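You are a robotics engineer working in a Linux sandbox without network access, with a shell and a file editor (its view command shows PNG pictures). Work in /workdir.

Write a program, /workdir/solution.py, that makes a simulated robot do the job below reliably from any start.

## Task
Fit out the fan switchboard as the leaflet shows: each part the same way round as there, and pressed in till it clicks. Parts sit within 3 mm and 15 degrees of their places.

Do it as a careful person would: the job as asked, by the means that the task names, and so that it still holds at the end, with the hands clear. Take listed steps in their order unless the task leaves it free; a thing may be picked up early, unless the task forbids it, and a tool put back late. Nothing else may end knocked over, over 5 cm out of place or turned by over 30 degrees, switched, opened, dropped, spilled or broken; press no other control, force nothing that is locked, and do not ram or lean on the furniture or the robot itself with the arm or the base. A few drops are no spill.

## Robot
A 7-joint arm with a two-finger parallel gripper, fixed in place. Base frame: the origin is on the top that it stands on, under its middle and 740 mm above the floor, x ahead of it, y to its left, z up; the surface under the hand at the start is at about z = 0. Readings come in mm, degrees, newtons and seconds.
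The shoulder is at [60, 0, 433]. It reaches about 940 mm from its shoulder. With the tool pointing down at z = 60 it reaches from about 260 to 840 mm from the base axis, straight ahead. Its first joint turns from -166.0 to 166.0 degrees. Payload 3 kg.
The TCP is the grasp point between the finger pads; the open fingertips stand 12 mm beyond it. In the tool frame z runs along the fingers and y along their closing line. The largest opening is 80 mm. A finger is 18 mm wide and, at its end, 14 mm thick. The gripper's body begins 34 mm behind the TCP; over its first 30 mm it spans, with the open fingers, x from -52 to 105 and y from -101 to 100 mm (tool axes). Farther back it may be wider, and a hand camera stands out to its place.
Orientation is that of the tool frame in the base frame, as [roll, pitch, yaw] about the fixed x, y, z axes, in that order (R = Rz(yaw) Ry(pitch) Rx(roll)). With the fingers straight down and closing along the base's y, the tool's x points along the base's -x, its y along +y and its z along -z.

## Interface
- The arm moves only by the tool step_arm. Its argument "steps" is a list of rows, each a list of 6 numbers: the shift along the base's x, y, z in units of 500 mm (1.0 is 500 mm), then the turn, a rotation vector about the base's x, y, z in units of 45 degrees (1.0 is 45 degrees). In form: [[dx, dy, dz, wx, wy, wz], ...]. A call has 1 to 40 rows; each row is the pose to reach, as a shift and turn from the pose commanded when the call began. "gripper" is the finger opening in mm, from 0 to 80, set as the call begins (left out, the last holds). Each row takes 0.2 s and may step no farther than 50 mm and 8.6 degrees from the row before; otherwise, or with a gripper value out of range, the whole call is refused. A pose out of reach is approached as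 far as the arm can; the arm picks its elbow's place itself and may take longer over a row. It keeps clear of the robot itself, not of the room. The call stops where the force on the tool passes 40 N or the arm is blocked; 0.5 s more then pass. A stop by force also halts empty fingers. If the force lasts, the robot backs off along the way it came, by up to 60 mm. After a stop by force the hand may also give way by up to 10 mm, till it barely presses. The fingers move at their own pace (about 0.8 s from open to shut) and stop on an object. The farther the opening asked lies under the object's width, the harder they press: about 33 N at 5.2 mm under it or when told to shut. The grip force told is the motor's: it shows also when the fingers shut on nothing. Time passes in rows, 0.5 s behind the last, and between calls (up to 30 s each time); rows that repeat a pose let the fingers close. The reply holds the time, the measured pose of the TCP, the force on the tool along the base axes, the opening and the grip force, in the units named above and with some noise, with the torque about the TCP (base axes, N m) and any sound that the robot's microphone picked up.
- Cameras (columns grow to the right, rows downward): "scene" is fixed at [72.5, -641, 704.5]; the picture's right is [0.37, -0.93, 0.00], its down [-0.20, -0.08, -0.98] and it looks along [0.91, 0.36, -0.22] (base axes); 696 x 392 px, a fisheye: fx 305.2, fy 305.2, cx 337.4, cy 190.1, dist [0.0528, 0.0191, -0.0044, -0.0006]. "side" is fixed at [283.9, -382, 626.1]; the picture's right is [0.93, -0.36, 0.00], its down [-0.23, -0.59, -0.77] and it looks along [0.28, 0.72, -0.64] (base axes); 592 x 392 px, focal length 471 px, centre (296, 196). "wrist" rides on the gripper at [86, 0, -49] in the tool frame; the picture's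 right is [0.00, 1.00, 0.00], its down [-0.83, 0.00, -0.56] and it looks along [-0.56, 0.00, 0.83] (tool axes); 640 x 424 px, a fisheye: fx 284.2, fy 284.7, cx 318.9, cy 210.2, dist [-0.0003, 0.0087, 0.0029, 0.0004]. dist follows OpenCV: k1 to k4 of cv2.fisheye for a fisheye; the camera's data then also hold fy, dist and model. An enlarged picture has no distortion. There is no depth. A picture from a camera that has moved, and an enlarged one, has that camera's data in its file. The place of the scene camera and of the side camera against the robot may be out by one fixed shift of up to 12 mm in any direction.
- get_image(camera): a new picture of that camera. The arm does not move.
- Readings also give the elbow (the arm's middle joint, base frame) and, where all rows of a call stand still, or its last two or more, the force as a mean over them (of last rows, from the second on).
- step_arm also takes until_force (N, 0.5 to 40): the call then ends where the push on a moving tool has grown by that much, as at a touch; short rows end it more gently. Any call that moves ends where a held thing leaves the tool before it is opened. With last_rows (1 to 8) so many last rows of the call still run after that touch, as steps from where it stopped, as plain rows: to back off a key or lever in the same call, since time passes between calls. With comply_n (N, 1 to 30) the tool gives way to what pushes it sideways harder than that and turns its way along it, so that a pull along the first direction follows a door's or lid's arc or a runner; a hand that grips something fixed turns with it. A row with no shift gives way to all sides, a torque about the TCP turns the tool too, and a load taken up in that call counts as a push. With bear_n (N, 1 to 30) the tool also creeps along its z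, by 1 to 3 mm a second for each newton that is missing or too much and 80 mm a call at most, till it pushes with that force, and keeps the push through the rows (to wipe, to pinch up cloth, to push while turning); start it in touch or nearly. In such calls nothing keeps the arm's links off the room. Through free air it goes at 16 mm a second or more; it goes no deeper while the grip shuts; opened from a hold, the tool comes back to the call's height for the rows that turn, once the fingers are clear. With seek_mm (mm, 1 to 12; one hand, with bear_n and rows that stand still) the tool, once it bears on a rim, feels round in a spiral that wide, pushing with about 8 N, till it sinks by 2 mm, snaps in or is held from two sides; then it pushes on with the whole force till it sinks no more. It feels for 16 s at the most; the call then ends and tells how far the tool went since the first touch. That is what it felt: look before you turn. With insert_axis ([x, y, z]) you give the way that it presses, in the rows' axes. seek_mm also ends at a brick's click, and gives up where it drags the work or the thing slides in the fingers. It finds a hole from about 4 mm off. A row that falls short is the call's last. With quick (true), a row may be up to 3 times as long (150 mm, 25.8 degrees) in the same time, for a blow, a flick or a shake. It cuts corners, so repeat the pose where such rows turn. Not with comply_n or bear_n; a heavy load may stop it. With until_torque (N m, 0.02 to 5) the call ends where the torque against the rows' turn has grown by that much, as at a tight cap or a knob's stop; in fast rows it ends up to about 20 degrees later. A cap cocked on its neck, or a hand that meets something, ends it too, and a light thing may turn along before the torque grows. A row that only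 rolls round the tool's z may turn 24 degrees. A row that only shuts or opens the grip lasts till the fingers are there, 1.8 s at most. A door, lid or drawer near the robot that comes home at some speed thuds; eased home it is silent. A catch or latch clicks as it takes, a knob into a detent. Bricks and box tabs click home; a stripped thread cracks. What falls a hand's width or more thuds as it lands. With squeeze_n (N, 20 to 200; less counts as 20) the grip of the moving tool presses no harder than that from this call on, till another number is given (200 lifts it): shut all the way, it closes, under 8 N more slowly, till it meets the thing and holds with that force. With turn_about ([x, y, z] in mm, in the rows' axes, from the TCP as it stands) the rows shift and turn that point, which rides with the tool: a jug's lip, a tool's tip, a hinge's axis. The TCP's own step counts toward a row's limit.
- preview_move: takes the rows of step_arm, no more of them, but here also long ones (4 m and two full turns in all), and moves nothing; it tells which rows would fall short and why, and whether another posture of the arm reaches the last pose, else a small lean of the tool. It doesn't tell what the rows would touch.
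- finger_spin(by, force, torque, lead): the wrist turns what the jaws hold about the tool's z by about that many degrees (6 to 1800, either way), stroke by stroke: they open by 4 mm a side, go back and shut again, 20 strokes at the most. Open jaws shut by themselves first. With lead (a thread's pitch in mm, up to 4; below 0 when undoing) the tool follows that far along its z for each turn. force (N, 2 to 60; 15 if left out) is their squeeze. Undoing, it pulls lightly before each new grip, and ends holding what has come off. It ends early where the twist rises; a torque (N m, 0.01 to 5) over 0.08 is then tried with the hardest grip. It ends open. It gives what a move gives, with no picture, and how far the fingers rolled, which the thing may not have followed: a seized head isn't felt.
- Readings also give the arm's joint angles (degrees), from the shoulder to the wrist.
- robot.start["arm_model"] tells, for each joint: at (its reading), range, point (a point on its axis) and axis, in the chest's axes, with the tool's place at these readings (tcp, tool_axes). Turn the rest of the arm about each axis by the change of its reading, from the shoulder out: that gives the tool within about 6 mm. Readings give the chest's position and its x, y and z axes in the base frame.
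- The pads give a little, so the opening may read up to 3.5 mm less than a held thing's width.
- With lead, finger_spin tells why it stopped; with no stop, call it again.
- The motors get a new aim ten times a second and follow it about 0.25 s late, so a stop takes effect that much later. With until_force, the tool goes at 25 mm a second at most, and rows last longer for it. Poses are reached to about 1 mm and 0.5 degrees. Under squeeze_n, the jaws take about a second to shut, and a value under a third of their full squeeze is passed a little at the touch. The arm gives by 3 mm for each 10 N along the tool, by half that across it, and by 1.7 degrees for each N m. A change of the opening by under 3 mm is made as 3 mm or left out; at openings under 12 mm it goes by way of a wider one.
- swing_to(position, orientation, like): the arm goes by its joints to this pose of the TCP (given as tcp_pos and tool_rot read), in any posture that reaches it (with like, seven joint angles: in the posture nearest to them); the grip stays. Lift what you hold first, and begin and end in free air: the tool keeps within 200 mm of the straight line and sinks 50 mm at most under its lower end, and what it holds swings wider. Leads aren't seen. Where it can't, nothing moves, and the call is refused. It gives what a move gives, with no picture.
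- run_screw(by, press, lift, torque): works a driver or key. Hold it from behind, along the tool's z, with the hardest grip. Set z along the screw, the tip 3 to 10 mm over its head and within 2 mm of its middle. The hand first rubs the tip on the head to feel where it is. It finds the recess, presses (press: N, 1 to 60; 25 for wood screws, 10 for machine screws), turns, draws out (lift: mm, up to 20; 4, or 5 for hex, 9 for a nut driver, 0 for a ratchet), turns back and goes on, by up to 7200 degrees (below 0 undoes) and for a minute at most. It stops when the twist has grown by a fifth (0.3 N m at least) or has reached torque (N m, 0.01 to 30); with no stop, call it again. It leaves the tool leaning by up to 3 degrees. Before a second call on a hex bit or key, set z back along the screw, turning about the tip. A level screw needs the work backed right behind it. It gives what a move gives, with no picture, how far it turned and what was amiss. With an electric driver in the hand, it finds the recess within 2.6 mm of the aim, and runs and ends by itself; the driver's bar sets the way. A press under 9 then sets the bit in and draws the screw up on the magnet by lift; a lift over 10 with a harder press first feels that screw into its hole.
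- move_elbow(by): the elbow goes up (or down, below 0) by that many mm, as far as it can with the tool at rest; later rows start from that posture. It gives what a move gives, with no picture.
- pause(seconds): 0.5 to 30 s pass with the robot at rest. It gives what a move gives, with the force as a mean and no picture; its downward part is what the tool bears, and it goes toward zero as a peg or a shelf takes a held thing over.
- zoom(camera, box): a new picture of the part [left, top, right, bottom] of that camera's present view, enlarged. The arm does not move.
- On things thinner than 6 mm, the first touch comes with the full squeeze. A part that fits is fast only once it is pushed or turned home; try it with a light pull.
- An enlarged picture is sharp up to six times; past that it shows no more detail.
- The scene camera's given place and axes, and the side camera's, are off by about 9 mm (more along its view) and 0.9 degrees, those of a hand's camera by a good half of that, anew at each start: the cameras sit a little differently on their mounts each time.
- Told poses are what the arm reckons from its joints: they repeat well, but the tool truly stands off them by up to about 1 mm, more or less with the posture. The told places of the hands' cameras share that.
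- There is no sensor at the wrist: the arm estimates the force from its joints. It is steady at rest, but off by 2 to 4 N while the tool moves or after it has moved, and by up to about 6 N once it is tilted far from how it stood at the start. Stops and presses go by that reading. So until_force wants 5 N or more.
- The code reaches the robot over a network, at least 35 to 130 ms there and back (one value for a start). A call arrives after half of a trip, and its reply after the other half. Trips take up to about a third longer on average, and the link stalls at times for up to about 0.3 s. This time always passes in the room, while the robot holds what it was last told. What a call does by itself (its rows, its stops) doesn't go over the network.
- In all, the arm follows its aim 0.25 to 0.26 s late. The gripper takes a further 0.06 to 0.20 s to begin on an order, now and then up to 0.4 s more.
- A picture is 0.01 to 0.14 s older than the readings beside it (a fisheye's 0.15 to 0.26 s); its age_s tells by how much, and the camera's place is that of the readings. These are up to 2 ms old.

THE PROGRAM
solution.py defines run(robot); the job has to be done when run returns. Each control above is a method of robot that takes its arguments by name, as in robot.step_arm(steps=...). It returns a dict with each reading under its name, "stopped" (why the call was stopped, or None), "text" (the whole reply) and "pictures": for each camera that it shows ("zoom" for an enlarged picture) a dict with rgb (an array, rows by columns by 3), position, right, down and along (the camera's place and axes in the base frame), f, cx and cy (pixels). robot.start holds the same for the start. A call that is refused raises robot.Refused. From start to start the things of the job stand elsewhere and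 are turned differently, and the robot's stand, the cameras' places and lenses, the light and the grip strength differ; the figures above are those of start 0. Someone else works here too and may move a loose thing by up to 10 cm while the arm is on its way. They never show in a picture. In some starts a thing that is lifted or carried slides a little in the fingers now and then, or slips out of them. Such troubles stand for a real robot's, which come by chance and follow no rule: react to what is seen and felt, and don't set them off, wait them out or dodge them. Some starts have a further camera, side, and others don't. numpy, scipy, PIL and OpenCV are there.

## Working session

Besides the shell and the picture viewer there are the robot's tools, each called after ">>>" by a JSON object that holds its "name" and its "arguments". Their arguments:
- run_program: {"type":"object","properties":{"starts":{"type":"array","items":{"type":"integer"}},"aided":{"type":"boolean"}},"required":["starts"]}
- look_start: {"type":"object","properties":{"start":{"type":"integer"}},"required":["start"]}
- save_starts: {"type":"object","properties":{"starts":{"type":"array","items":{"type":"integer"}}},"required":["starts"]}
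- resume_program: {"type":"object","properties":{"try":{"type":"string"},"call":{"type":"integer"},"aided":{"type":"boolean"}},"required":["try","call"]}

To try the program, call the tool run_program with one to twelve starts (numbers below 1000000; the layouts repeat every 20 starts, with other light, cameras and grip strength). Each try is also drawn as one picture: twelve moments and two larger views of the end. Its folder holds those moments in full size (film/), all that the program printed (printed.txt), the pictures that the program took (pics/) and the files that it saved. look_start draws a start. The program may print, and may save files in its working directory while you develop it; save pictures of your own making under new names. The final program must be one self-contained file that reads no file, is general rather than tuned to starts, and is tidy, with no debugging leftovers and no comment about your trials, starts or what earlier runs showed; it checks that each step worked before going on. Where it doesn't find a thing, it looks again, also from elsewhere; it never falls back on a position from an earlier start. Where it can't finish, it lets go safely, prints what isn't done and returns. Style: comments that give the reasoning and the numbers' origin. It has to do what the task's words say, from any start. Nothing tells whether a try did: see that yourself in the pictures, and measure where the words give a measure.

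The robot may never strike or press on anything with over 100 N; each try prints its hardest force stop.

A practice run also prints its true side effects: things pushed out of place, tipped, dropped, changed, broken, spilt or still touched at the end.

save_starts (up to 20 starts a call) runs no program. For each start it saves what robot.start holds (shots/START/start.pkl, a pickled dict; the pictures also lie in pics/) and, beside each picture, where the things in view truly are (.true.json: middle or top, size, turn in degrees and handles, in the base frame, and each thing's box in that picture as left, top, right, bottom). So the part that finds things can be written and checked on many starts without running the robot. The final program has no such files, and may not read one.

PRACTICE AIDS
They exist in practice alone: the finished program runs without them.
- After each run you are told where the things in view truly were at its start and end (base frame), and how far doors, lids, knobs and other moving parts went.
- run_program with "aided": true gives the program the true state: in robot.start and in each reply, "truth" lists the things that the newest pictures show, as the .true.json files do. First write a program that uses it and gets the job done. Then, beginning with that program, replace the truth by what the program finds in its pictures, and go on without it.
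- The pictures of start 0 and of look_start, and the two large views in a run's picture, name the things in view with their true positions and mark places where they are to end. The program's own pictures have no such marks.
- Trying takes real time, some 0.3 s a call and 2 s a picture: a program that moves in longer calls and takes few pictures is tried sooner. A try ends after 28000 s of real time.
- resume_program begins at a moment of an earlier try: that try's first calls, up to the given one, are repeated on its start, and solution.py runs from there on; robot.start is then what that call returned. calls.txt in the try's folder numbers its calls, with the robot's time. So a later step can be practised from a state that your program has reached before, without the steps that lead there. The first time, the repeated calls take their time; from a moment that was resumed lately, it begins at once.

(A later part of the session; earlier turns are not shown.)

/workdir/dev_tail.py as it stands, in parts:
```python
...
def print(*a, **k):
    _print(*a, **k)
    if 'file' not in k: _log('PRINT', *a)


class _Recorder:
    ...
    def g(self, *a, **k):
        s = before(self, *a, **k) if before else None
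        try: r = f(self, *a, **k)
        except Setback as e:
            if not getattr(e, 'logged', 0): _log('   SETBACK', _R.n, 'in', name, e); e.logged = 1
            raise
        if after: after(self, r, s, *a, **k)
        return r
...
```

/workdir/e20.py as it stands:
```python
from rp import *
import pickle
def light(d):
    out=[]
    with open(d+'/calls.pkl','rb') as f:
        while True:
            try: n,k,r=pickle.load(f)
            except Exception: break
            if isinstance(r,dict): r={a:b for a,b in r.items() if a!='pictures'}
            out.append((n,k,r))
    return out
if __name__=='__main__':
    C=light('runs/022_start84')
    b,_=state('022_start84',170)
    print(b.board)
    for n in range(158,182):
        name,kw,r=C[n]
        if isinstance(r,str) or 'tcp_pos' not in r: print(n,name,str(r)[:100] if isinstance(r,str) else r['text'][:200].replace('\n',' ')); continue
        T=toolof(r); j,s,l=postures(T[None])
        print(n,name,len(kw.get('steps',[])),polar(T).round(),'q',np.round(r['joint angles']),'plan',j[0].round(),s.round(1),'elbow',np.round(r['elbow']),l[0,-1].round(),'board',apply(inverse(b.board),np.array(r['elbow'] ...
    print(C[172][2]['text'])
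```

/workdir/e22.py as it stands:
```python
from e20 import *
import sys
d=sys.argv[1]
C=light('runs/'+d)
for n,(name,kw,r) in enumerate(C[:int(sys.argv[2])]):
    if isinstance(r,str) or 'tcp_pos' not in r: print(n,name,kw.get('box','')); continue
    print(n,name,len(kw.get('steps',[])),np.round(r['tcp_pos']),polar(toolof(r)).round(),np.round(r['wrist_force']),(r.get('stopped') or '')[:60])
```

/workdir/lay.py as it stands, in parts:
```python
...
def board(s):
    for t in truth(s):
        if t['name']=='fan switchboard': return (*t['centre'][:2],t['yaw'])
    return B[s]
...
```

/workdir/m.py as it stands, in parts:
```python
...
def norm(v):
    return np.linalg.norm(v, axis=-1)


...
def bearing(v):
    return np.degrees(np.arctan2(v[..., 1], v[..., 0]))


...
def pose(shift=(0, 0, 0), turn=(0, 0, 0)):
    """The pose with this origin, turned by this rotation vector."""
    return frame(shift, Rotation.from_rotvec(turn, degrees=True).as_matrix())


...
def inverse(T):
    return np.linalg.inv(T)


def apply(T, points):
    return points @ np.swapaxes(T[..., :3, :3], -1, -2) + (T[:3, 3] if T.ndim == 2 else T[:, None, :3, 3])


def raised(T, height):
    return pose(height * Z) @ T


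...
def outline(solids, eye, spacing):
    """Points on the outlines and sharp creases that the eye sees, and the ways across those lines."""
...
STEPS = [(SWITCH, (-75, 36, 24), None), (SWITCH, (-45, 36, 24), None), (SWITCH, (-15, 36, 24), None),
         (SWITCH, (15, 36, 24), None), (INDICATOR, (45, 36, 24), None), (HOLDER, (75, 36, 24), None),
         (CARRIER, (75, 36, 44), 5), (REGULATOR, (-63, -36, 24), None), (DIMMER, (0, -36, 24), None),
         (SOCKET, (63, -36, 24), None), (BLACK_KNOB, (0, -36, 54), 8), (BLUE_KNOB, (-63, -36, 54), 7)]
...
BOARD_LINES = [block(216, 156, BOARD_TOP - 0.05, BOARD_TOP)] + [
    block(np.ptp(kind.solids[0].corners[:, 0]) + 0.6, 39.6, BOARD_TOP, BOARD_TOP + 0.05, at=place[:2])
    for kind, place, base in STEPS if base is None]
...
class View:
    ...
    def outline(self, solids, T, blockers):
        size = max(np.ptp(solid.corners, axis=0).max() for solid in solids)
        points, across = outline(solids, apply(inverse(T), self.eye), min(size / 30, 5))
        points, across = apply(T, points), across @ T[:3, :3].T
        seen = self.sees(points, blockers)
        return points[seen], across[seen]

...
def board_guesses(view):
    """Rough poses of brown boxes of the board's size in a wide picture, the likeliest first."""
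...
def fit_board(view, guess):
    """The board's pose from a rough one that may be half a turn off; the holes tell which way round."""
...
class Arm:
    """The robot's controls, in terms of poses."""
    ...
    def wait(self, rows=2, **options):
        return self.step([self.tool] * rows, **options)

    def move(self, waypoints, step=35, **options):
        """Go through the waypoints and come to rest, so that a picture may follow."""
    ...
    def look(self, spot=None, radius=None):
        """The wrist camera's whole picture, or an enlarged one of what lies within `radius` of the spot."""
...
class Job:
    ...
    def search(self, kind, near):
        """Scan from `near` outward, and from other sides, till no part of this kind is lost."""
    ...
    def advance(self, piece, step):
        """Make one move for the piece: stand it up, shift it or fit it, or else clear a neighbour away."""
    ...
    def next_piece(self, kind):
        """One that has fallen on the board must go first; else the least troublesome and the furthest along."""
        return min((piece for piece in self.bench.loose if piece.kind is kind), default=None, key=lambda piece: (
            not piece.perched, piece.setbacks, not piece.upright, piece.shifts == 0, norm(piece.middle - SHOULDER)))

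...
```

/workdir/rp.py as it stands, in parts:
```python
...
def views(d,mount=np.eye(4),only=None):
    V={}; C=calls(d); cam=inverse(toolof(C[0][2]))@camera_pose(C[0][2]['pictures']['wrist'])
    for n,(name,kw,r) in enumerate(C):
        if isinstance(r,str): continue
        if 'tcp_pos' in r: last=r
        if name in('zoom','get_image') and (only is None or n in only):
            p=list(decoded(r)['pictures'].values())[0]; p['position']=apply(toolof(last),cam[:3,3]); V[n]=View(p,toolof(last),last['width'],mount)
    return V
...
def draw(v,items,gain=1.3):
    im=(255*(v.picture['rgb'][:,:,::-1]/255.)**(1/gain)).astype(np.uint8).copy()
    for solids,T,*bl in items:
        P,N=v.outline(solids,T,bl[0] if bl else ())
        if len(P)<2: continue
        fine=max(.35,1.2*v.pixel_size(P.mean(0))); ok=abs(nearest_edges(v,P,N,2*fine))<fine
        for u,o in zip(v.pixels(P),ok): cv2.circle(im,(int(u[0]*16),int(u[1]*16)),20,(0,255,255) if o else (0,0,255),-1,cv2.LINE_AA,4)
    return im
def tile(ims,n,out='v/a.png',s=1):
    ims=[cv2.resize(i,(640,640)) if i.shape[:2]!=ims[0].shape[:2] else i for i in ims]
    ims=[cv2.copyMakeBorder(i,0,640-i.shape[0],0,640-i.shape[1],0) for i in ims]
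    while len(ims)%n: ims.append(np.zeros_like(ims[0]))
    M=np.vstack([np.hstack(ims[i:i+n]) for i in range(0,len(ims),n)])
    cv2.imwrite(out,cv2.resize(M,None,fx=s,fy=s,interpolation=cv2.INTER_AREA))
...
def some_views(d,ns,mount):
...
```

```bash
cd /workdir; cat runs/033_start2022/log.txt | cut -c1-250; python e22.py 033_start2022 23 2>&1 | cut -c1-200 | tail -26; echo; sed -n 9,60p runs/033_start2087/log.txt | cut -c1-210
```

```text
      swing 6
      swing 18
   SETBACK 23 in survey the leaflet is nowhere to be seen
PRINT Survey: the leaflet is nowhere to be seen.
   SETBACK 23 in survey the board is nowhere to be seen
PRINT Survey: the board is nowhere to be seen.
   SETBACK 23 in survey the board is nowhere to be seen
PRINT Survey: the board is nowhere to be seen.
PRINT Not fitted: white switch, white switch, white switch, white switch, red indicator, ivory fuse holder, green fuse carrier, cream fan regulator, grey dimmer, white socket, black dimmer knob, blue regulator knob.
PRINT calls 23 cpu 8
0 start 0 [118. 370. 313.] [ 81. 374. 313.   0.   0.  81.] [0. 0. 0.] 
1 preview_move 
2 step_arm 13 [120. 381. 316.] [ 81. 386. 316.   0.   0.  44.] [-1.  1.  1.] 
3 preview_move 
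4 step_arm 14 [122. 395. 320.] [ 81. 399. 320.   0.   0.  -0.] [1. 0. 0.] 
5 step_arm 1 [122. 395. 321.] [ 81. 400. 321.   0.   0.  -0.] [ 0. -0. -1.] 
6 swing_to 0 [122. 395. 321.] [ 81. 400. 321.   0.   0.  -0.] [ 1.  0. -1.] 
7 step_arm 2 [122. 396. 320.] [ 81. 400. 320.   0.   0.  -0.] [0. 0. 0.] 
8 get_image 
9 preview_move 
10 step_arm 9 [122. 395. 320.] [ 81. 400. 320.   0.   0. -23.] [-0.  1.  0.] 
11 preview_move 
12 step_arm 10 [122. 395. 320.] [ 81. 400. 320.  -0.   0. -55.] [-1.  2.  0.] 
13 step_arm 2 [122. 395. 320.] [ 81. 400. 320.  -0.   0. -55.] [-1.  1.  0.] 
14 get_image 
15 preview_move 
16 step_arm 9 [123. 395. 320.] [ 81. 400. 320.  -0.   0. -78.] [-0. -0.  2.] 
17 step_arm 1 [123. 395. 321.] [ 81. 400. 321.  -0.   0. -78.] [ 1. -0.  0.] 
18 swing_to 0 [123. 395. 321.] [ 81. 400. 321.  -0.   0. -78.] [1. 0. 0.] 
19 preview_move 
20 step_arm 10 [122. 396. 320.] [  81.  400.  320.   -0.   -0. -110.] [ 1. -0.  3.] 
21 step_arm 2 [122. 394. 320.] [  81.  399.  320.   -0.   -0. -110.] [0. 0. 2.] 
22 get_image 

      PREVIEW 48 (row 12: the arm would meet the robot's body; short by 9.0 mm and 0.0 degrees; no clear posture reaches the last pose from here; it does with the tool turned by
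      PREVIEW 49 (row 12: the arm would meet the robot's body; short by 9.0 mm and 0.0 degrees; no clear posture reaches the last pose from here; it does with the tool turned by
   scan 49 [193.  47.] + [] - []
      swing 53
   scan 55 [ 370. -130.] + ['cream fan regulator [506.  -9.  13.] up1.0', 'white socket [413.  43.  13.] up1.0', 'grey dimmer [289. -16.  11.] up0.1'] - []
   scan 59 [533.  19.] + [] - []
   scan 63 [689. 174.] + ['white switch [824. 362.  11.] up0.1', 'ivory fuse holder [689. 357.  11.] up0.1', 'white switch [715. 198.  11.] up0.1'] - []
   scan 67 [851. 336.] + [] - []
   scan 71 [661. 528.] + [] - []
      swing 75
   scan 77 [477. 386.] + ['white switch [518. 382.  11.] up0.1', 'green fuse carrier [492. 453.   8.] up0.0'] - []
survey 77 [518.8 188.4   0. ] up1.00 y-45 mount [-2.2 -2.5  9. ] [-0.2 -0.2  0.2] 12 parts leaflet [735.7 -17.5   0. ] up1.00 y-46
== 77 t126 step 0 white switch [336.6 383.6   9. ] up0.12 y-76
      swing 83
   confirm 85 [-0.1 -0.3 -0.9] [-0.5 -0.1  0. ] [0.85, 0.98, 0.88]
   take 89 [  52.  493.   16.   17.   21. -141.] w 45.0 reads 45.0 cost 1.3
      call 93 t 153.5 {} [365.3, 391.5, 66.2] F [1.1, -0.4, -0.1] w 19.5 stopped in row 10: the held thing left the tool; the commanded pose is now the measured on
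   SETBACK 93 in travel the arm stopped in row 10: the held thing left the tool
PRINT Step 1: the arm stopped in row 10: the held thing left the tool.
      call 94 t 154.9 {} [365.4, 391.7, 66.3] F [0.9, -0.2, 0.0] w 0.0 heard: thud
      swing 100
   scan 102 [365. 392.] + [] - []
   scan 106 [365. 392.] + [] - []
      fallen 110 white switch 120 None
   scan 110 [477. 386.] + [] - []
   scan 114 [365. 392.] + [] - []
      fallen 118 white switch 120 None
   scan 118 [321. 231.] + [] - []
      fallen 122 white switch 120 None
   scan 122 [477. 386.] + [] - []
   scan 128 [365. 392.] + [] - []
      swing 132
      fallen 134 white switch 120 [-98.9  81.1  49.4] up-0.01 y-135
   scan 134 [519. 188.] + ['white switch [661. 201.  49.] up-0.0'] - []
== 134 t204 step 0 white switch [646.2 200.9  49.4] up-0.01 y89
      fallen 138 white switch 25 None
   SETBACK 138 in confirm the white switch is not where it was
PRINT Step 1: the white switch is not where it was.
      fallen 145 white switch 120 None
   scan 145 [672. 200.] + [] - []
      fallen 149 white switch 120 None
   scan 149 [672. 200.] + [] - []
      fallen 153 white switch 120 None
   scan 153 [689. 174.] + [] - []
      fallen 157 white switch 120 None
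   scan 157 [672. 200.] + [] - []
      fallen 161 white switch 120 None
   scan 161 [689. 174.] + [] - []
      fallen 165 white switch 120 None
      fallen 165 white switch 25 None
   scan 165 [519. 188.] + [] - []
   scan 169 [851. 336.] + [] - []
```

View /workdir/runs/033_start2022/film.png

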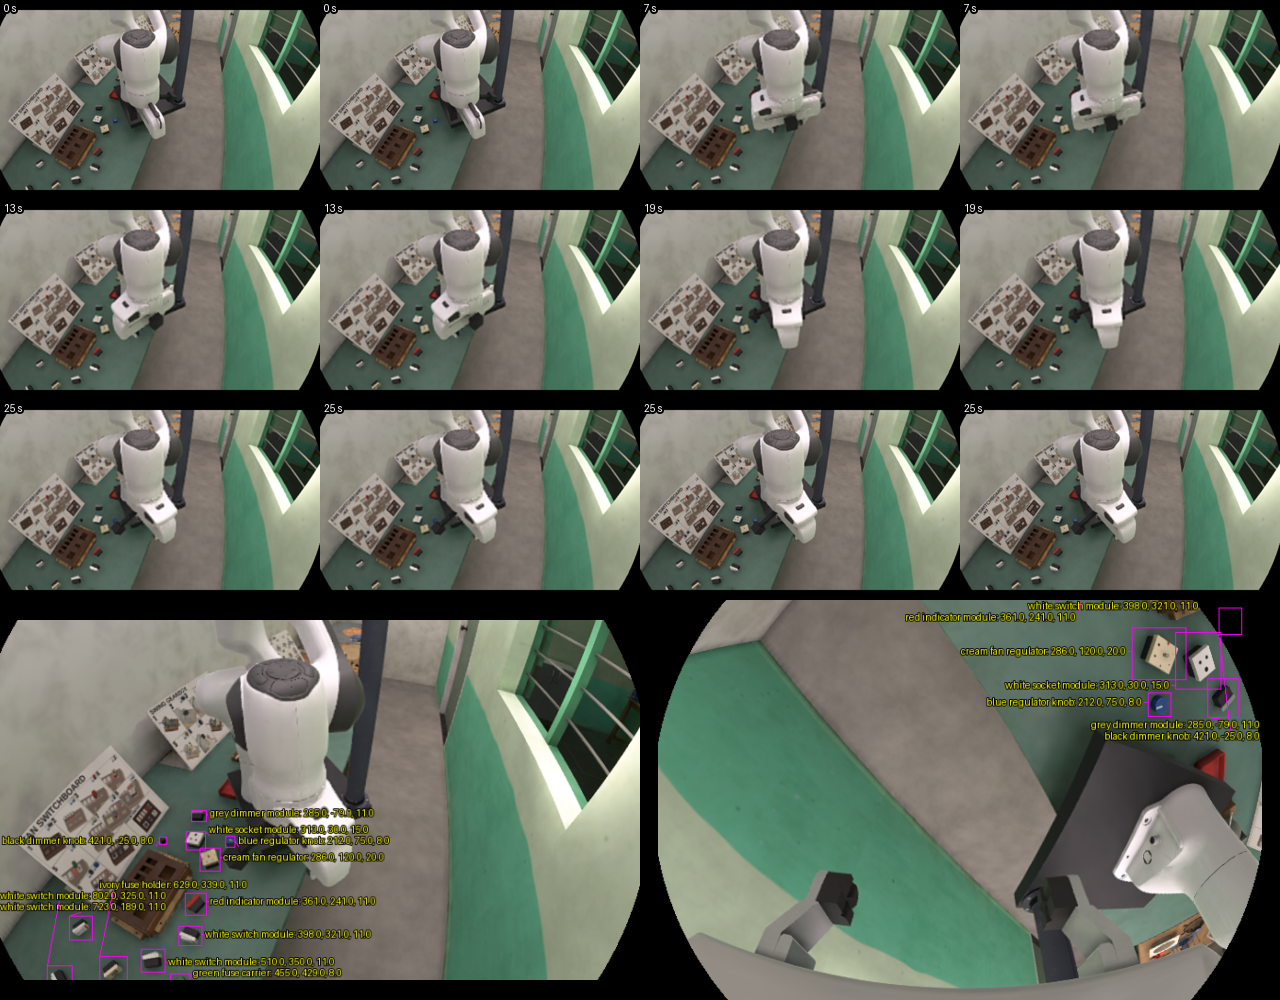

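```bash
cd /workdir; cat > e41.py <<'E'
from rp import *
V=views('033_start2022'); ims=[]
for n,v in V.items():
    if 'model' in v.picture:
        G=board_guesses(v); print(n,v.table,[(g[:2,3].round(),round(bearing(g[:3,0]))) for g in G])
        ims.append(v.picture['rgb'][:,:,::-1].copy())
    else:
        T,s=fit_board(v,G[0]); print(n,T[:3,3],bearing(T[:3,0]),s,len(v.outline(BOARD_LINES,T,())[0]), len(outline(BOARD_LINES,apply(inverse(T),v.eye),5)[0]))
        ims.append(draw(v,[(BOARD_LINES,T)]))
tile(ims,2,s=.7)
E
python e41.py
```

```text
8 [ 4.61 -0.19 -0.13] []
14 [ 4.71 -0.18 -0.13] []
22 [ 4.67 -0.18 -0.12] [(array([-532., -736.]), 150)]
23 [-535.61 -755.77    6.32] -28.2383250001864 0.8241042345276873 307 307
```

View /workdir/v/a.png

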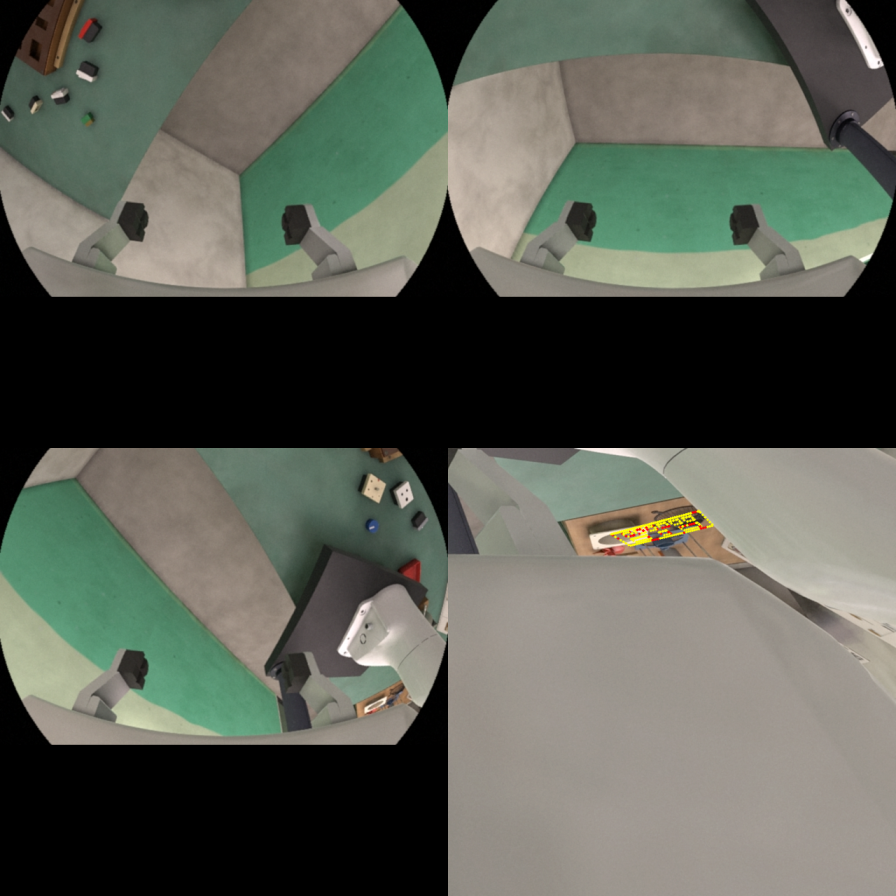

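```bash
cd /workdir; grep -v -E "fallen .* None|swing|scan .*\+ \[\] - \[\]" runs/033_start2087/log.txt | sed -n 24,84p | cut -c1-200; cat > e42.py <<'E'
import re,glob,numpy as np
for f in sorted(glob.glob('runs/0[123]*/log.txt')):
    L=open(f).read().split('\n')
    if any('INJECT' in l for l in L): continue
    for i,l in enumerate(L):
        if 'left the tool' in l and l.strip().startswith('call'):
            g=re.search(r'\} \[([^\]]*)\].* w ([\d.]+)',l); p=np.array([float(x) for x in g[1].split(',')])
            take=[x for x in L[:i] if x.strip().startswith('take')]; st=[x for x in L[:i] if x.startswith('==')][-1]
            name=re.search(r'step \d+ ([a-z ]+) \[',st)[1]
            tk=re.search(r'\[([^\]]*)\]',take[-1])[1].split() if take else [0]*6
            d=None
            for x in L[i:i+40]:
                h=re.search(r"\+ \[.*?'"+name+r" \[([^\]]*)\] up(\S+?)'",x.split(' - [')[0])
                if h: q=np.array([float(v) for v in h[1].split()]); d=np.hypot(*(q-p)[:2]).round(); break
            print(f[5:-8],name[:9],'z',round(p[2]),'lean',round(np.hypot(float(tk[3]),float(tk[4]))),'w',g[2],'dist',d,end=' | ')
E
python e42.py
```

```text
      fallen 185 white switch 120 [-112.1   60.3   48.4] up0.06 y23
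   scan 185 [477. 386.] + ['white switch [655. 220.  49.] up0.1'] - []
== 185 t278 step 0 white switch [640.8 224.9  48.4] up0.06 y-112
   SETBACK 189 in confirm the white switch is not where it was
PRINT Step 1: the white switch is not where it was.
      PREVIEW 330 (row 14: the arm would meet the robot's body; short by 9.0 mm and 0.0 degrees; no clear posture reaches the last pose from here; it does with the tool turned by
      PREVIEW 331 (row 15: the arm would meet the robot's body; short by 9.0 mm and 0.0 degrees; no clear posture reaches the last pose from here; it does with the tool turned by
      PREVIEW 332 (row 15: the arm would meet the robot's body; short by 19.0 mm and 0.0 degrees; no clear posture reaches the last pose from here; it does with the tool turned b
      PREVIEW 333 (row 15: the arm would meet the robot's body; short by 19.0 mm and 0.0 degrees; no clear posture reaches the last pose from here; it does with the tool turned b
      PREVIEW 334 (row 16: the arm would meet the robot's body; short by 12.0 mm and 0.0 degrees; no clear posture reaches the last pose from here; it does with the tool turned b
      PREVIEW 335 (row 16: the arm would meet the robot's body; short by 12.0 mm and 0.0 degrees; no clear posture reaches the last pose from here; it does with the tool turned b
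      PREVIEW 382 (row 22: the arm would meet the robot's body; short by 19.0 mm and 0.0 degrees; no clear posture reaches the last pose from here; it does with the tool turned b
      PREVIEW 383 (row 22: the arm would meet the robot's body; short by 17.0 mm and 0.0 degrees; no clear posture reaches the last pose from here; it does with the tool turned b
      PREVIEW 384 (row 20: the arm would meet the robot's body; short by 9.0 mm and 0.0 degrees; no clear posture reaches the last pose from here; it does with the tool turned by
      PREVIEW 385 (row 20: the arm would meet the robot's body; short by 9.0 mm and 0.0 degrees; no clear posture reaches the last pose from here; it does with the tool turned by
      PREVIEW 386 (row 19: the arm would meet the robot's body; short by 13.0 mm and 0.0 degrees; no clear posture reaches the last pose from here; it does with the tool turned b
      PREVIEW 387 (row 19: the arm would meet the robot's body; short by 12.0 mm and 0.0 degrees; no clear posture reaches the last pose from here; it does with the tool turned b
      PREVIEW 414 (row 11: the arm would meet the robot's body; short by 8.0 mm and 0.0 degrees; no clear posture reaches the last pose from here; it does with the tool turned by
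      PREVIEW 415 (row 11: the arm would meet the robot's body; short by 7.0 mm and 0.0 degrees; no clear posture reaches the last pose from here; it does with the tool turned by
      PREVIEW 416 (row 12: the arm would meet the robot's body; short by 5.0 mm and 0.0 degrees; no clear posture reaches the last pose from here; it does with the tool turned by
      PREVIEW 417 (row 12: the arm would meet the robot's body; short by 5.0 mm and 0.0 degrees; no clear posture reaches the last pose from here; it does with the tool turned by
      PREVIEW 418 (row 14: the arm would meet the robot's body; short by 14.0 mm and 0.0 degrees; no clear posture reaches the last pose from here; it does with the tool turned b
      PREVIEW 419 (row 14: the arm would meet the robot's body; short by 15.0 mm and 0.0 degrees; no clear posture reaches the last pose from here; it does with the tool turned b
      PREVIEW 426 (row 16: the arm would meet the robot's body; short by 8.0 mm and 0.0 degrees; no clear posture reaches the last pose from here; it does with the tool turned by
      PREVIEW 427 (row 16: the arm would meet the robot's body; short by 9.0 mm and 0.0 degrees; no clear posture reaches the last pose from here; it does with the tool turned by
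      PREVIEW 428 (row 17: the arm would meet the robot's body; short by 12.0 mm and 0.0 degrees; no clear posture reaches the last pose from here; it does with the tool turned b
      PREVIEW 429 (row 17: the arm would meet the robot's body; short by 11.0 mm and 0.0 degrees; no clear posture reaches the last pose from here; it does with the tool turned b
      PREVIEW 430 (row 14: the arm would meet the robot's body; short by 17.0 mm and 0.0 degrees; no clear posture reaches the last pose from here; it does with the tool turned b
      PREVIEW 431 (row 14: the arm would meet the robot's body; short by 17.0 mm and 0.0 degrees; no clear posture reaches the last pose from here; it does with the tool turned b
== 431 t683 step 0 white switch [528.7 391.6   9.1] up0.12 y133
   confirm 435 [-0.   1.  -1.5] [0.2 0.  0.1] [0.89, 0.92, 0.91]
   take 439 [  40.  588.   16.   -1.   10. -184.] w 45.0 reads 45.0 cost 0.0
   put 449 [ 46. 521.  62.   5.  -9. -29.]
== 449 t725 step 0 white switch [416.3 349.8   9.1] up0.12 y-15
   confirm 457 [ 0.   0.7 -0.4] [-0.3 -0.1  0.1] [0.86, 0.97, 0.87]
   take 461 [  46.  522.   17.  -15.   26. -209.] w 45.0 reads 45.0 cost 1.1
   put 471 [ 46. 511.  73.   0.  53.   0.]
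== 471 t762 step 0 white switch [412. 364.   0.] up1.00 y136
   confirm 479 [ 0.1  0.  -0.1] [ 0.   0.3 -0.6] [0.88, 0.88, 0.7]
   take 483 [  46.  507.   34.    0.    0. -179.] w 45.0 reads 44.1 cost 0.0
      seat [ 0.3 -0.2 -0.1] [ 0. -0. -0.] [0.93]
   line_up 493 in hand [ 0.  -0.1  0.3] [-0.2 -0.5 -0.1] [0.91, 0.91] home [ 0.7  0.3 45.1] [ 0.4 -0.5  0.1]
      call 495 t 801.2 {'until_force': 8} [596.7, 215.0, 69.1] F [1.4, 0.4, -4.2] w 44.1 stopped in row 5: the force on the tool changed by as much as was asked; the commanded pos
      call 497 t 813.1 {'bear_n': 30, 'seek_mm': 3} [597.1, 216.9, 57.3] F [2.7, -1.3, 0.0] w 44.1 the tool went since the first touch: [-0.8, 1.2, -6.9]|heard: snap|stopped in row 10: it sank and bea
   press 498 True [-1.2  0.7  0.3] [ 0.6  0.2 -0.5] F [2.9, -0.4, -0.2]
      seat [-0.6 -1.   0. ] [0.  0.  0.5] [0.96]
   verify 501 [ 0.1 -0.1  0.2] [ 0.2 -0.   0.1] [0.96, 0.84] clicked
      fallen 505 white switch 120 [-80.4  97.8  52.8] up0.01 y-115
   scan 505 [519. 188.] + ['white switch [659. 181.  53.] up0.0'] - []
== 505 t821 step 1 white switch [644.8 175.9  52.8] up0.01 y110
   SETBACK 509 in confirm the white switch is not where it was
PRINT Step 2: the white switch is not where it was.
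      PREVIEW 645 (row 17: the arm would meet the robot's body; short by 8.0 mm and 0.0 degrees; no clear posture reaches the last pose from here; it does with the tool turned by
      PREVIEW 646 (row 18: the arm would meet the robot's body; short by 8.0 mm and 0.0 degrees; no clear posture reaches the last pose from here; it does with the tool turned by
      PREVIEW 647 (row 18: the arm would meet the robot's body; short by 17.0 mm and 0.0 degrees; no clear posture reaches the last pose from here; it does with the tool turned b
      PREVIEW 648 (row 18: the arm would meet the robot's body; short by 16.0 mm and 0.0 degrees; no clear posture reaches the last pose from here; it does with the tool turned b
      PREVIEW 649 (row 18: the arm would meet the robot's body; short by 11.0 mm and 0.0 degrees; no clear posture reaches the last pose from here; it does with the tool turned b
      PREVIEW 650 (row 18: the arm would meet the robot's body; short by 10.0 mm and 0.0 degrees; no clear posture reaches the last pose from here; it does with the tool turned b
      PREVIEW 694 (row 17: the arm would meet the robot's body; short by 17.0 mm and 0.0 degrees; no clear posture reaches the last pose from here; it does with the tool turned b
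      PREVIEW 695 (row 18: the arm would meet the robot's body; short by 17.0 mm and 0.0 degrees; no clear posture reaches the last pose from here; it does with the tool turned b
      PREVIEW 696 (row 18: the arm would meet the robot's body; short by 9.0 mm and 0.0 degrees; no clear posture reaches the last pose from here; it does with the tool turned by
017_start33 blue regu z 31 lean 40 w 0.0 dist 9.0 | 020_start50 green fus z 65 lean 32 w 0.0 dist 52.0 | 020_start50 green fus z 43 lean 0 w 0.0 dist 9.0 | 020_start52 white swi z 80 lean 30 w 0.0 dist 67.0 | 020_start52 white swi z 51 lean 0 w 0.0 dist 14.0 | 020_start52 white swi z 66 lean 20 w 0.0 dist 47.0 | 020_start52 white swi z 61 lean 17 w 0.0 dist None | 020_start57 white swi z 66 lean 30 w 6.7 dist 47.0 | 020_start57 white swi z 82 lean 27 w 0.0 dist 63.0 | 020_start57 black dim z 66 lean 32 w 0.0 dist 83.0 | 020_start57 black dim z 67 lean 32 w 0.0 dist 79.0 | 021_start60 white swi z 114 lean 0 w 0.0 dist 253.0 | 021_start60 green fus z 84 lean 0 w 0.0 dist 34.0 | 021_start60 grey dimm z 76 lean 20 w 0.0 dist 80.0 | 021_start60 grey dimm z 114 lean 0 w 22.0 dist 5.0 | 021_start62 white swi z 50 lean 0 w 15.6 dist 22.0 | 021_start62 white swi z 81 lean 30 w 8.4 dist 39.0 | 021_start62 green fus z 48 lean 47 w 0.0 dist 88.0 | 021_start68 white swi z 52 lean 9 w 18.3 dist 7.0 | 021_start72 red indic z 114 lean 0 w 27.4 dist 1.0 | 021_start72 green fus z 46 lean 0 w 0.0 dist 36.0 | 021_start77 white swi z 67 lean 30 w 0.0 dist 34.0 | 021_start77 green fus z 83 lean 0 w 0.0 dist 28.0 | 021_start77 green fus z 63 lean 10 w 0.0 dist 40.0 | 021_start78 white swi z 66 lean 30 w 8.3 dist 146.0 | 021_start78 white swi z 93 lean 0 w 30.4 dist 1.0 | 021_start78 green fus z 65 lean 48 w 6.1 dist 87.0 | 021_start78 green fus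 z 56 lean 50 w 0.0 dist 37.0 | 021_start78 cream fan z 113 lean 0 w 25.0 dist 12.0 | 021_start79 white swi z 80 lean 0 w 34.9 dist 71.0 | 021_start79 white swi z 66 lean 43 w 8.0 dist 27.0 | 021_start79 grey dimm z 67 lean 30 w 3.8 dist 21.0 | 021_start79 black dim z 49 lean 0 w 0.0 dist 39.0 | 022_start82 white swi z 93 lean 30 w 2.5 dist 35.0 | 022_start82 white swi z 63 lean 0 w 9.0 dist 68.0 | 022_start82 white swi z 47 lean 0 w 19.8 dist 53.0 | 022_start82 ivory fus z 67 lean 45 w 4.0 dist 95.0 | 022_start82 black dim z 64 lean 0 w 0.0 dist 20.0 | 022_start85 white swi z 51 lean 20 w 7.0 dist 4.0 | 022_start85 white swi z 42 lean 15 w 0.0 dist 47.0 | 022_start85 white soc z 50 lean 50 w 0.0 dist 3.0 | 022_start90 white swi z 87 lean 0 w 14.3 dist 32.0 | 022_start91 white swi z 47 lean 0 w 20.0 dist 50.0 | 022_start91 white swi z 115 lean 0 w 34.4 dist 28.0 | 022_start91 cream fan z 86 lean 0 w 16.0 dist 14.0 | 022_start93 white swi z 67 lean 31 w 24.1 dist 36.0 | 022_start93 white swi z 60 lean 30 w 17.1 dist 9.0 | 022_start93 white swi z 41 lean 20 w 9.8 dist 35.0 | 022_start93 red indic z 66 lean 30 w 0.0 dist 121.0 | 022_start93 green fus z 38 lean 0 w 0.0 dist 2.0 | 022_start93 white soc z 114 lean 0 w 13.3 dist 3.0 | 022_start93 white soc z 115 lean 0 w 17.8 dist 8.0 | 022_start93 white soc z 115 lean 0 w 29.0 dist 6.0 | 022_start98 green fus z 76 lean 0 w 0.0 dist 96.0 | 032_start121 white swi z 42 lean 45 w 7.0 dist 20.0 | 032_start121 white soc z 63 lean 0 w 3.6 dist 5.0 | 033_start2000 white swi z 115 lean 0 w 23.0 dist 7.0 | 033_start2065 white swi z 80 lean 5 w 2.3 dist 74.0 | 033_start2065 white swi z 66 lean 30 w 0.0 dist 11.0 | 033_start2065 cream fan z 54 lean 0 w 21.8 dist 6.0 | 033_start2065 grey dimm z 66 lean 30 w 11.0 dist 36.0 | 033_start2087 white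 swi z 66 lean 27 w 19.5 dist 352.0 | 033_start2087 white swi z 51 lean 5 w 10.8 dist 61.0 | 033_start2108 grey dimm z 83 lean 5 w 20.9 dist 16.0 | 033_start2108 grey dimm z 66 lean 30 w 0.0 dist 132.0 | 033_start2172 white swi z 82 lean 30 w 0.0 dist 3.0 | 033_start2172 red indic z 114 lean 0 w 10.0 dist 40.0 | 033_start2172 red indic z 114 lean 0 w 5.7 dist 107.0 | 
```

```bash
cd /workdir; grep -v -E "fallen .* None|swing|scan .*\+ \[\] - \[\]|robot's body" runs/033_start2087/log.txt | sed -n 56,82p | cut -c1-230; ls runs/033_start2087/ | grep ck_ | head -14 | tr '\n' ' '
```

```text
   SETBACK 917 in advance the white switch cannot be got at
PRINT Step 2: the white switch cannot be got at.
== 925 t1494 step 1 white switch [113.7  88.3  15.2] up0.43 y-101
   SETBACK 925 in advance the white switch cannot be got at
PRINT Step 2: the white switch cannot be got at.
== 932 t1502 step 1 white switch [113.7  88.3  15.2] up0.43 y-101
   SETBACK 932 in advance the white switch cannot be got at
PRINT Step 2: the white switch cannot be got at.
== 939 t1510 step 1 white switch [113.7  88.3  15.2] up0.43 y-101
   SETBACK 939 in advance the white switch cannot be got at
PRINT Step 2: the white switch cannot be got at.
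== 948 t1520 step 1 white switch [113.7  88.3  15.2] up0.43 y-101
   SETBACK 948 in advance the white switch cannot be got at
PRINT Step 2: the white switch cannot be got at.
== 955 t1528 step 1 white switch [113.7  88.3  15.2] up0.43 y-101
   SETBACK 955 in advance the white switch cannot be got at
PRINT Step 2: the white switch cannot be got at.
== 962 t1536 step 1 white switch [113.7  88.3  15.2] up0.43 y-101
   SETBACK 962 in advance the white switch cannot be got at
PRINT Step 2: the white switch cannot be got at.
== 965 t1546 step 2 white switch [113.7  88.3  15.2] up0.43 y-101
   SETBACK 965 in advance the white switch cannot be got at
PRINT Step 3: the white switch cannot be got at.
== 974 t1557 step 2 white switch [113.7  88.3  15.2] up0.43 y-101
   SETBACK 974 in advance the white switch cannot be got at
PRINT Step 3: the white switch cannot be got at.
== 981 t1565 step 2 white switch [113.7  88.3  15.2] up0.43 y-101
ck_0077.z ck_0134.z ck_0185.z ck_0431.z ck_0449.z ck_0471.z ck_0505.z ck_0748.z ck_0917.z ck_0925.z ck_0932.z ck_0939.z ck_0948.z ck_0955.z 
```

```bash
cd /workdir; cat > exp_tail.py <<'E'

_MODE = open('/workdir/mode.txt').read().strip()
_wait = Arm.wait
def _w(self, rows=2, **o):
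    r = _wait(self, rows, **o)
    if o.get('gripper') == 0:
        print('shut', self.opening, self.reading['finger_force'])
        if _MODE.startswith('under'):
            _wait(self, 3, gripper=self.opening - float(_MODE[5:]))
        if _MODE.startswith('squeeze'):
            _wait(self, 3, gripper=0, squeeze_n=20)
        print('then', self.opening, self.reading['finger_force'])
    return r
Arm.wait = _w
def _asm(j):
    step = min(s for s in range(12) if s not in j.bench.fitted)
    try: j.advance(j.next_piece(STEPS[step][0]), step); print('no slip')
    except Setback as e: print(e, j.arm.reading['tcp_pos'], j.arm.opening, j.arm.reading['finger_force'])
    j.arm.wait(10); print(j.arm.opening, j.arm.reading['finger_force'], j.arm.reading['text'][-60:] if 'heard' in j.arm.reading['text'] else '')
    j.load = None
    j.arm.move([raised(j.arm.tool, 100)]); j.arm.look()
Job.assemble = _asm
Job.retire = lambda j: None
E
cat m.py dev_tail.py exp_tail.py > solution.py; echo /workdir/runs/033_start2087/ck_0077.z > resume.txt; echo under3 > mode.txt
```

```text
(no output)
```

>>> {"name": "resume_program", "arguments": {"try": "033_start2087", "call": 77}}

```text
start 2087: the program ran to its end; ended at 157 s after 21 calls; force stops 0; side effects: none; picture: runs/034_start2087/film.png
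truly, at the start (base frame, mm): white switch module middle [717.0, 198.0, 11.0], turned -178.0 degrees; white switch module middle [353.0, 388.0, 11.0], turned -166.0 degrees; white switch module middle [822.0, 365.0, 11.0], turned -78.0 degrees; white switch module middle [516.0, 382.0, 11.0], turned 43.0 degrees; red indicator module middle [338.0, 266.0, 11.0], turned -104.0 degrees; ivory fuse holder middle [688.0, 357.0, 11.0], turned 78.0 degrees; cream fan regulator middle [505.0, -9.0, 20.0], turned 107.0 degrees; grey dimmer module middle [293.0, -19.0, 11.0], turned 141.0 degrees; white socket module middle [412.0, 43.0, 15.0], turned 125.0 degrees; green fuse carrier middle [492.0, 455.0, 8.0], turned 151.0 degrees; blue regulator knob middle [284.0, 145.0, 8.0], turned 87.0 degrees; black dimmer knob middle [211.0, 189.0, 8.0], turned 94.0 degrees
truly, at the end (base frame, mm): white switch module middle [717.0, 198.0, 11.0], turned -178.0 degrees; white switch module middle [279.0, 432.0, 22.0], turned 88.0 degrees; white switch module middle [822.0, 365.0, 11.0], turned -78.0 degrees; white switch module middle [516.0, 382.0, 11.0], turned 43.0 degrees; red indicator module middle [338.0, 266.0, 11.0], turned -104.0 degrees; ivory fuse holder middle [688.0, 357.0, 11.0], turned 78.0 degrees; cream fan regulator middle [505.0, -9.0, 20.0], turned 107.0 degrees; grey dimmer module middle [293.0, -19.0, 11.0], turned 141.0 degrees; white socket module middle [412.0, 43.0, 15.0], turned 125.0 degrees; green fuse carrier middle [492.0, 455.0, 8.0], turned 151.0 degrees; blue regulator knob middle [284.0, 145.0, 8.0], turned 87.0 degrees; black dimmer knob middle [211.0, 189.0, 8.0], turned 94.0 degrees; fan switchboard middle [518.0, 189.0, 23.0], turned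 -135.0 degrees
shut 45.0 34.2
then 45.0 19.8
the arm stopped in row 10: the held thing left the tool [366.0, 391.0, 66.1] 42.0 0.1
42.0 0.0 
Not fitted: white switch, white switch, white switch, white switch, red indicator, ivory fuse holder, green fuse carrier, cream fan regulator, grey dimmer, white socket, black dimmer knob, blue regulator knob.
calls 20 cpu 3
```

```bash
cd /workdir; echo under1 > mode.txt
```

```text
(no output)
```

>>> {"name": "resume_program", "arguments": {"try": "033_start2087", "call": 77}}

```text
start 2087: the program ran to its end; ended at 166 s after 27 calls; force stops 0; side effects: none; picture: runs/035_start2087/film.png
truly, at the start (base frame, mm): white switch module middle [717.0, 198.0, 11.0], turned -178.0 degrees; white switch module middle [353.0, 388.0, 11.0], turned -166.0 degrees; white switch module middle [822.0, 365.0, 11.0], turned -78.0 degrees; white switch module middle [516.0, 382.0, 11.0], turned 43.0 degrees; red indicator module middle [338.0, 266.0, 11.0], turned -104.0 degrees; ivory fuse holder middle [688.0, 357.0, 11.0], turned 78.0 degrees; cream fan regulator middle [505.0, -9.0, 20.0], turned 107.0 degrees; grey dimmer module middle [293.0, -19.0, 11.0], turned 141.0 degrees; white socket module middle [412.0, 43.0, 15.0], turned 125.0 degrees; green fuse carrier middle [492.0, 455.0, 8.0], turned 151.0 degrees; blue regulator knob middle [284.0, 145.0, 8.0], turned 87.0 degrees; black dimmer knob middle [211.0, 189.0, 8.0], turned 94.0 degrees
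truly, at the end (base frame, mm): white switch module middle [717.0, 198.0, 11.0], turned -178.0 degrees; white switch module middle [364.0, 388.0, 18.0], turned 53.0 degrees; white switch module middle [822.0, 365.0, 11.0], turned -78.0 degrees; white switch module middle [516.0, 382.0, 11.0], turned 43.0 degrees; red indicator module middle [338.0, 266.0, 11.0], turned -104.0 degrees; ivory fuse holder middle [688.0, 357.0, 11.0], turned 78.0 degrees; cream fan regulator middle [505.0, -9.0, 20.0], turned 107.0 degrees; grey dimmer module middle [293.0, -19.0, 11.0], turned 141.0 degrees; white socket module middle [412.0, 43.0, 15.0], turned 125.0 degrees; green fuse carrier middle [492.0, 455.0, 8.0], turned 151.0 degrees; blue regulator knob middle [284.0, 145.0, 8.0], turned 87.0 degrees; black dimmer knob middle [211.0, 189.0, 8.0], turned 94.0 degrees; fan switchboard middle [518.0, 189.0, 23.0], turned -135.0 degrees
shut 45.0 33.6
then 45.0 20.6
no slip
54.9 0.0 
Not fitted: white switch, white switch, white switch, white switch, red indicator, ivory fuse holder, green fuse carrier, cream fan regulator, grey dimmer, white socket, black dimmer knob, blue regulator knob.
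calls 26 cpu 2
```

```bash
cd /workdir; echo squeeze > mode.txt
```

```text
(no output)
```

>>> {"name": "resume_program", "arguments": {"try": "033_start2087", "call": 77}}

```text
start 2087: the program ran to its end; ended at 166 s after 27 calls; force stops 0; side effects: none; picture: runs/036_start2087/film.png
truly, at the start (base frame, mm): white switch module middle [717.0, 198.0, 11.0], turned -178.0 degrees; white switch module middle [353.0, 388.0, 11.0], turned -166.0 degrees; white switch module middle [822.0, 365.0, 11.0], turned -78.0 degrees; white switch module middle [516.0, 382.0, 11.0], turned 43.0 degrees; red indicator module middle [338.0, 266.0, 11.0], turned -104.0 degrees; ivory fuse holder middle [688.0, 357.0, 11.0], turned 78.0 degrees; cream fan regulator middle [505.0, -9.0, 20.0], turned 107.0 degrees; grey dimmer module middle [293.0, -19.0, 11.0], turned 141.0 degrees; white socket module middle [412.0, 43.0, 15.0], turned 125.0 degrees; green fuse carrier middle [492.0, 455.0, 8.0], turned 151.0 degrees; blue regulator knob middle [284.0, 145.0, 8.0], turned 87.0 degrees; black dimmer knob middle [211.0, 189.0, 8.0], turned 94.0 degrees
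truly, at the end (base frame, mm): white switch module middle [717.0, 198.0, 11.0], turned -178.0 degrees; white switch module middle [364.0, 388.0, 18.0], turned 52.0 degrees; white switch module middle [822.0, 365.0, 11.0], turned -78.0 degrees; white switch module middle [516.0, 382.0, 11.0], turned 43.0 degrees; red indicator module middle [338.0, 266.0, 11.0], turned -104.0 degrees; ivory fuse holder middle [688.0, 357.0, 11.0], turned 78.0 degrees; cream fan regulator middle [505.0, -9.0, 20.0], turned 107.0 degrees; grey dimmer module middle [293.0, -19.0, 11.0], turned 141.0 degrees; white socket module middle [412.0, 43.0, 15.0], turned 125.0 degrees; green fuse carrier middle [492.0, 455.0, 8.0], turned 151.0 degrees; blue regulator knob middle [284.0, 145.0, 8.0], turned 87.0 degrees; black dimmer knob middle [211.0, 189.0, 8.0], turned 94.0 degrees; fan switchboard middle [518.0, 189.0, 23.0], turned -135.0 degrees
shut 45.0 33.6
then 45.0 20.6
no slip
54.9 0.0 
Not fitted: white switch, white switch, white switch, white switch, red indicator, ivory fuse holder, green fuse carrier, cream fan regulator, grey dimmer, white socket, black dimmer knob, blue regulator knob.
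calls 26 cpu 2
```

```bash
cd /workdir; cat > e43.py <<'E'
from rp import *; import lay
out=[]
for d in sorted(glob.glob('runs/02[5-9]*')+glob.glob('runs/03[0-3]*')):
    d=d[5:]; s=int(d.split('start')[1])
    try: V=some_views(d,list(range(1,45)),np.eye(4))
    except Exception as e:
        try: V=views(d)
        except: continue
    x,y,a=lay.board(s%20); B=pose((x,y,0),a*Z)
    G=[]
    for n,v in V.items():
        if 'model' in v.picture: G=board_guesses(v)
        elif G:
            g=G.pop(0); T,sup=fit_board(v,g)
            out.append(f'{d[4:]}:{n} d{norm(v.eye-T[:3,3]):.0f} s{sup:.2f} {"ok" if norm((T-B)[:2,3])<40 else "FALSE"}')
            if sup>.75: break
print(' | '.join(out))
print(sorted({(round(float(np.hypot(lay.board(s)[0]-60,lay.board(s)[1]))),round(lay.board(s)[0])) for s in range(20)}))
E
python e43.py
```

```text
start1:7 d512 s0.91 ok | start11:7 d518 s0.94 ok | start177:5 d497 s0.98 ok | start197:15 d509 s0.98 ok | start204:13 d636 s0.28 FALSE | start204:42 d455 s0.95 ok | start224:11 d459 s0.99 ok | start4:9 d455 s0.98 ok | start7:7 d529 s0.89 ok | start9:7 d471 s0.98 ok | start197:9 d408 s0.96 ok | start217:15 d442 s0.92 ok | start237:15 d426 s0.97 ok | start297:15 d436 s0.97 ok | start403:13 d455 s0.95 ok | start463:9 d424 s0.95 ok | start106:7 d468 s0.92 ok | start115:7 d407 s0.98 ok | start121:7 d525 s0.96 ok | start144:37 d508 s0.98 ok | start197:9 d408 s0.96 ok | start9:7 d470 s0.98 ok | start2000:7 d569 s0.98 ok | start2022:23 d1430 s0.82 FALSE | start2043:9 d431 s0.93 ok | start2065:7 d500 s0.94 ok | start2087:7 d509 s0.97 ok | start2108:5 d506 s1.00 ok | start2130:5 d430 s0.99 ok | start2151:7 d474 s0.98 ok | start2172:7 d407 s0.97 ok | start2193:5 d398 s0.94 ok | start2214:5 d434 s0.99 ok | start2236:5 d395 s0.92 ok
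[(391, 448), (405, 350), (406, 448), (415, 283), (431, 483), (450, 483), (454, 450), (473, 518), (482, 233), (495, 518), (502, 283), (517, 554)]
```

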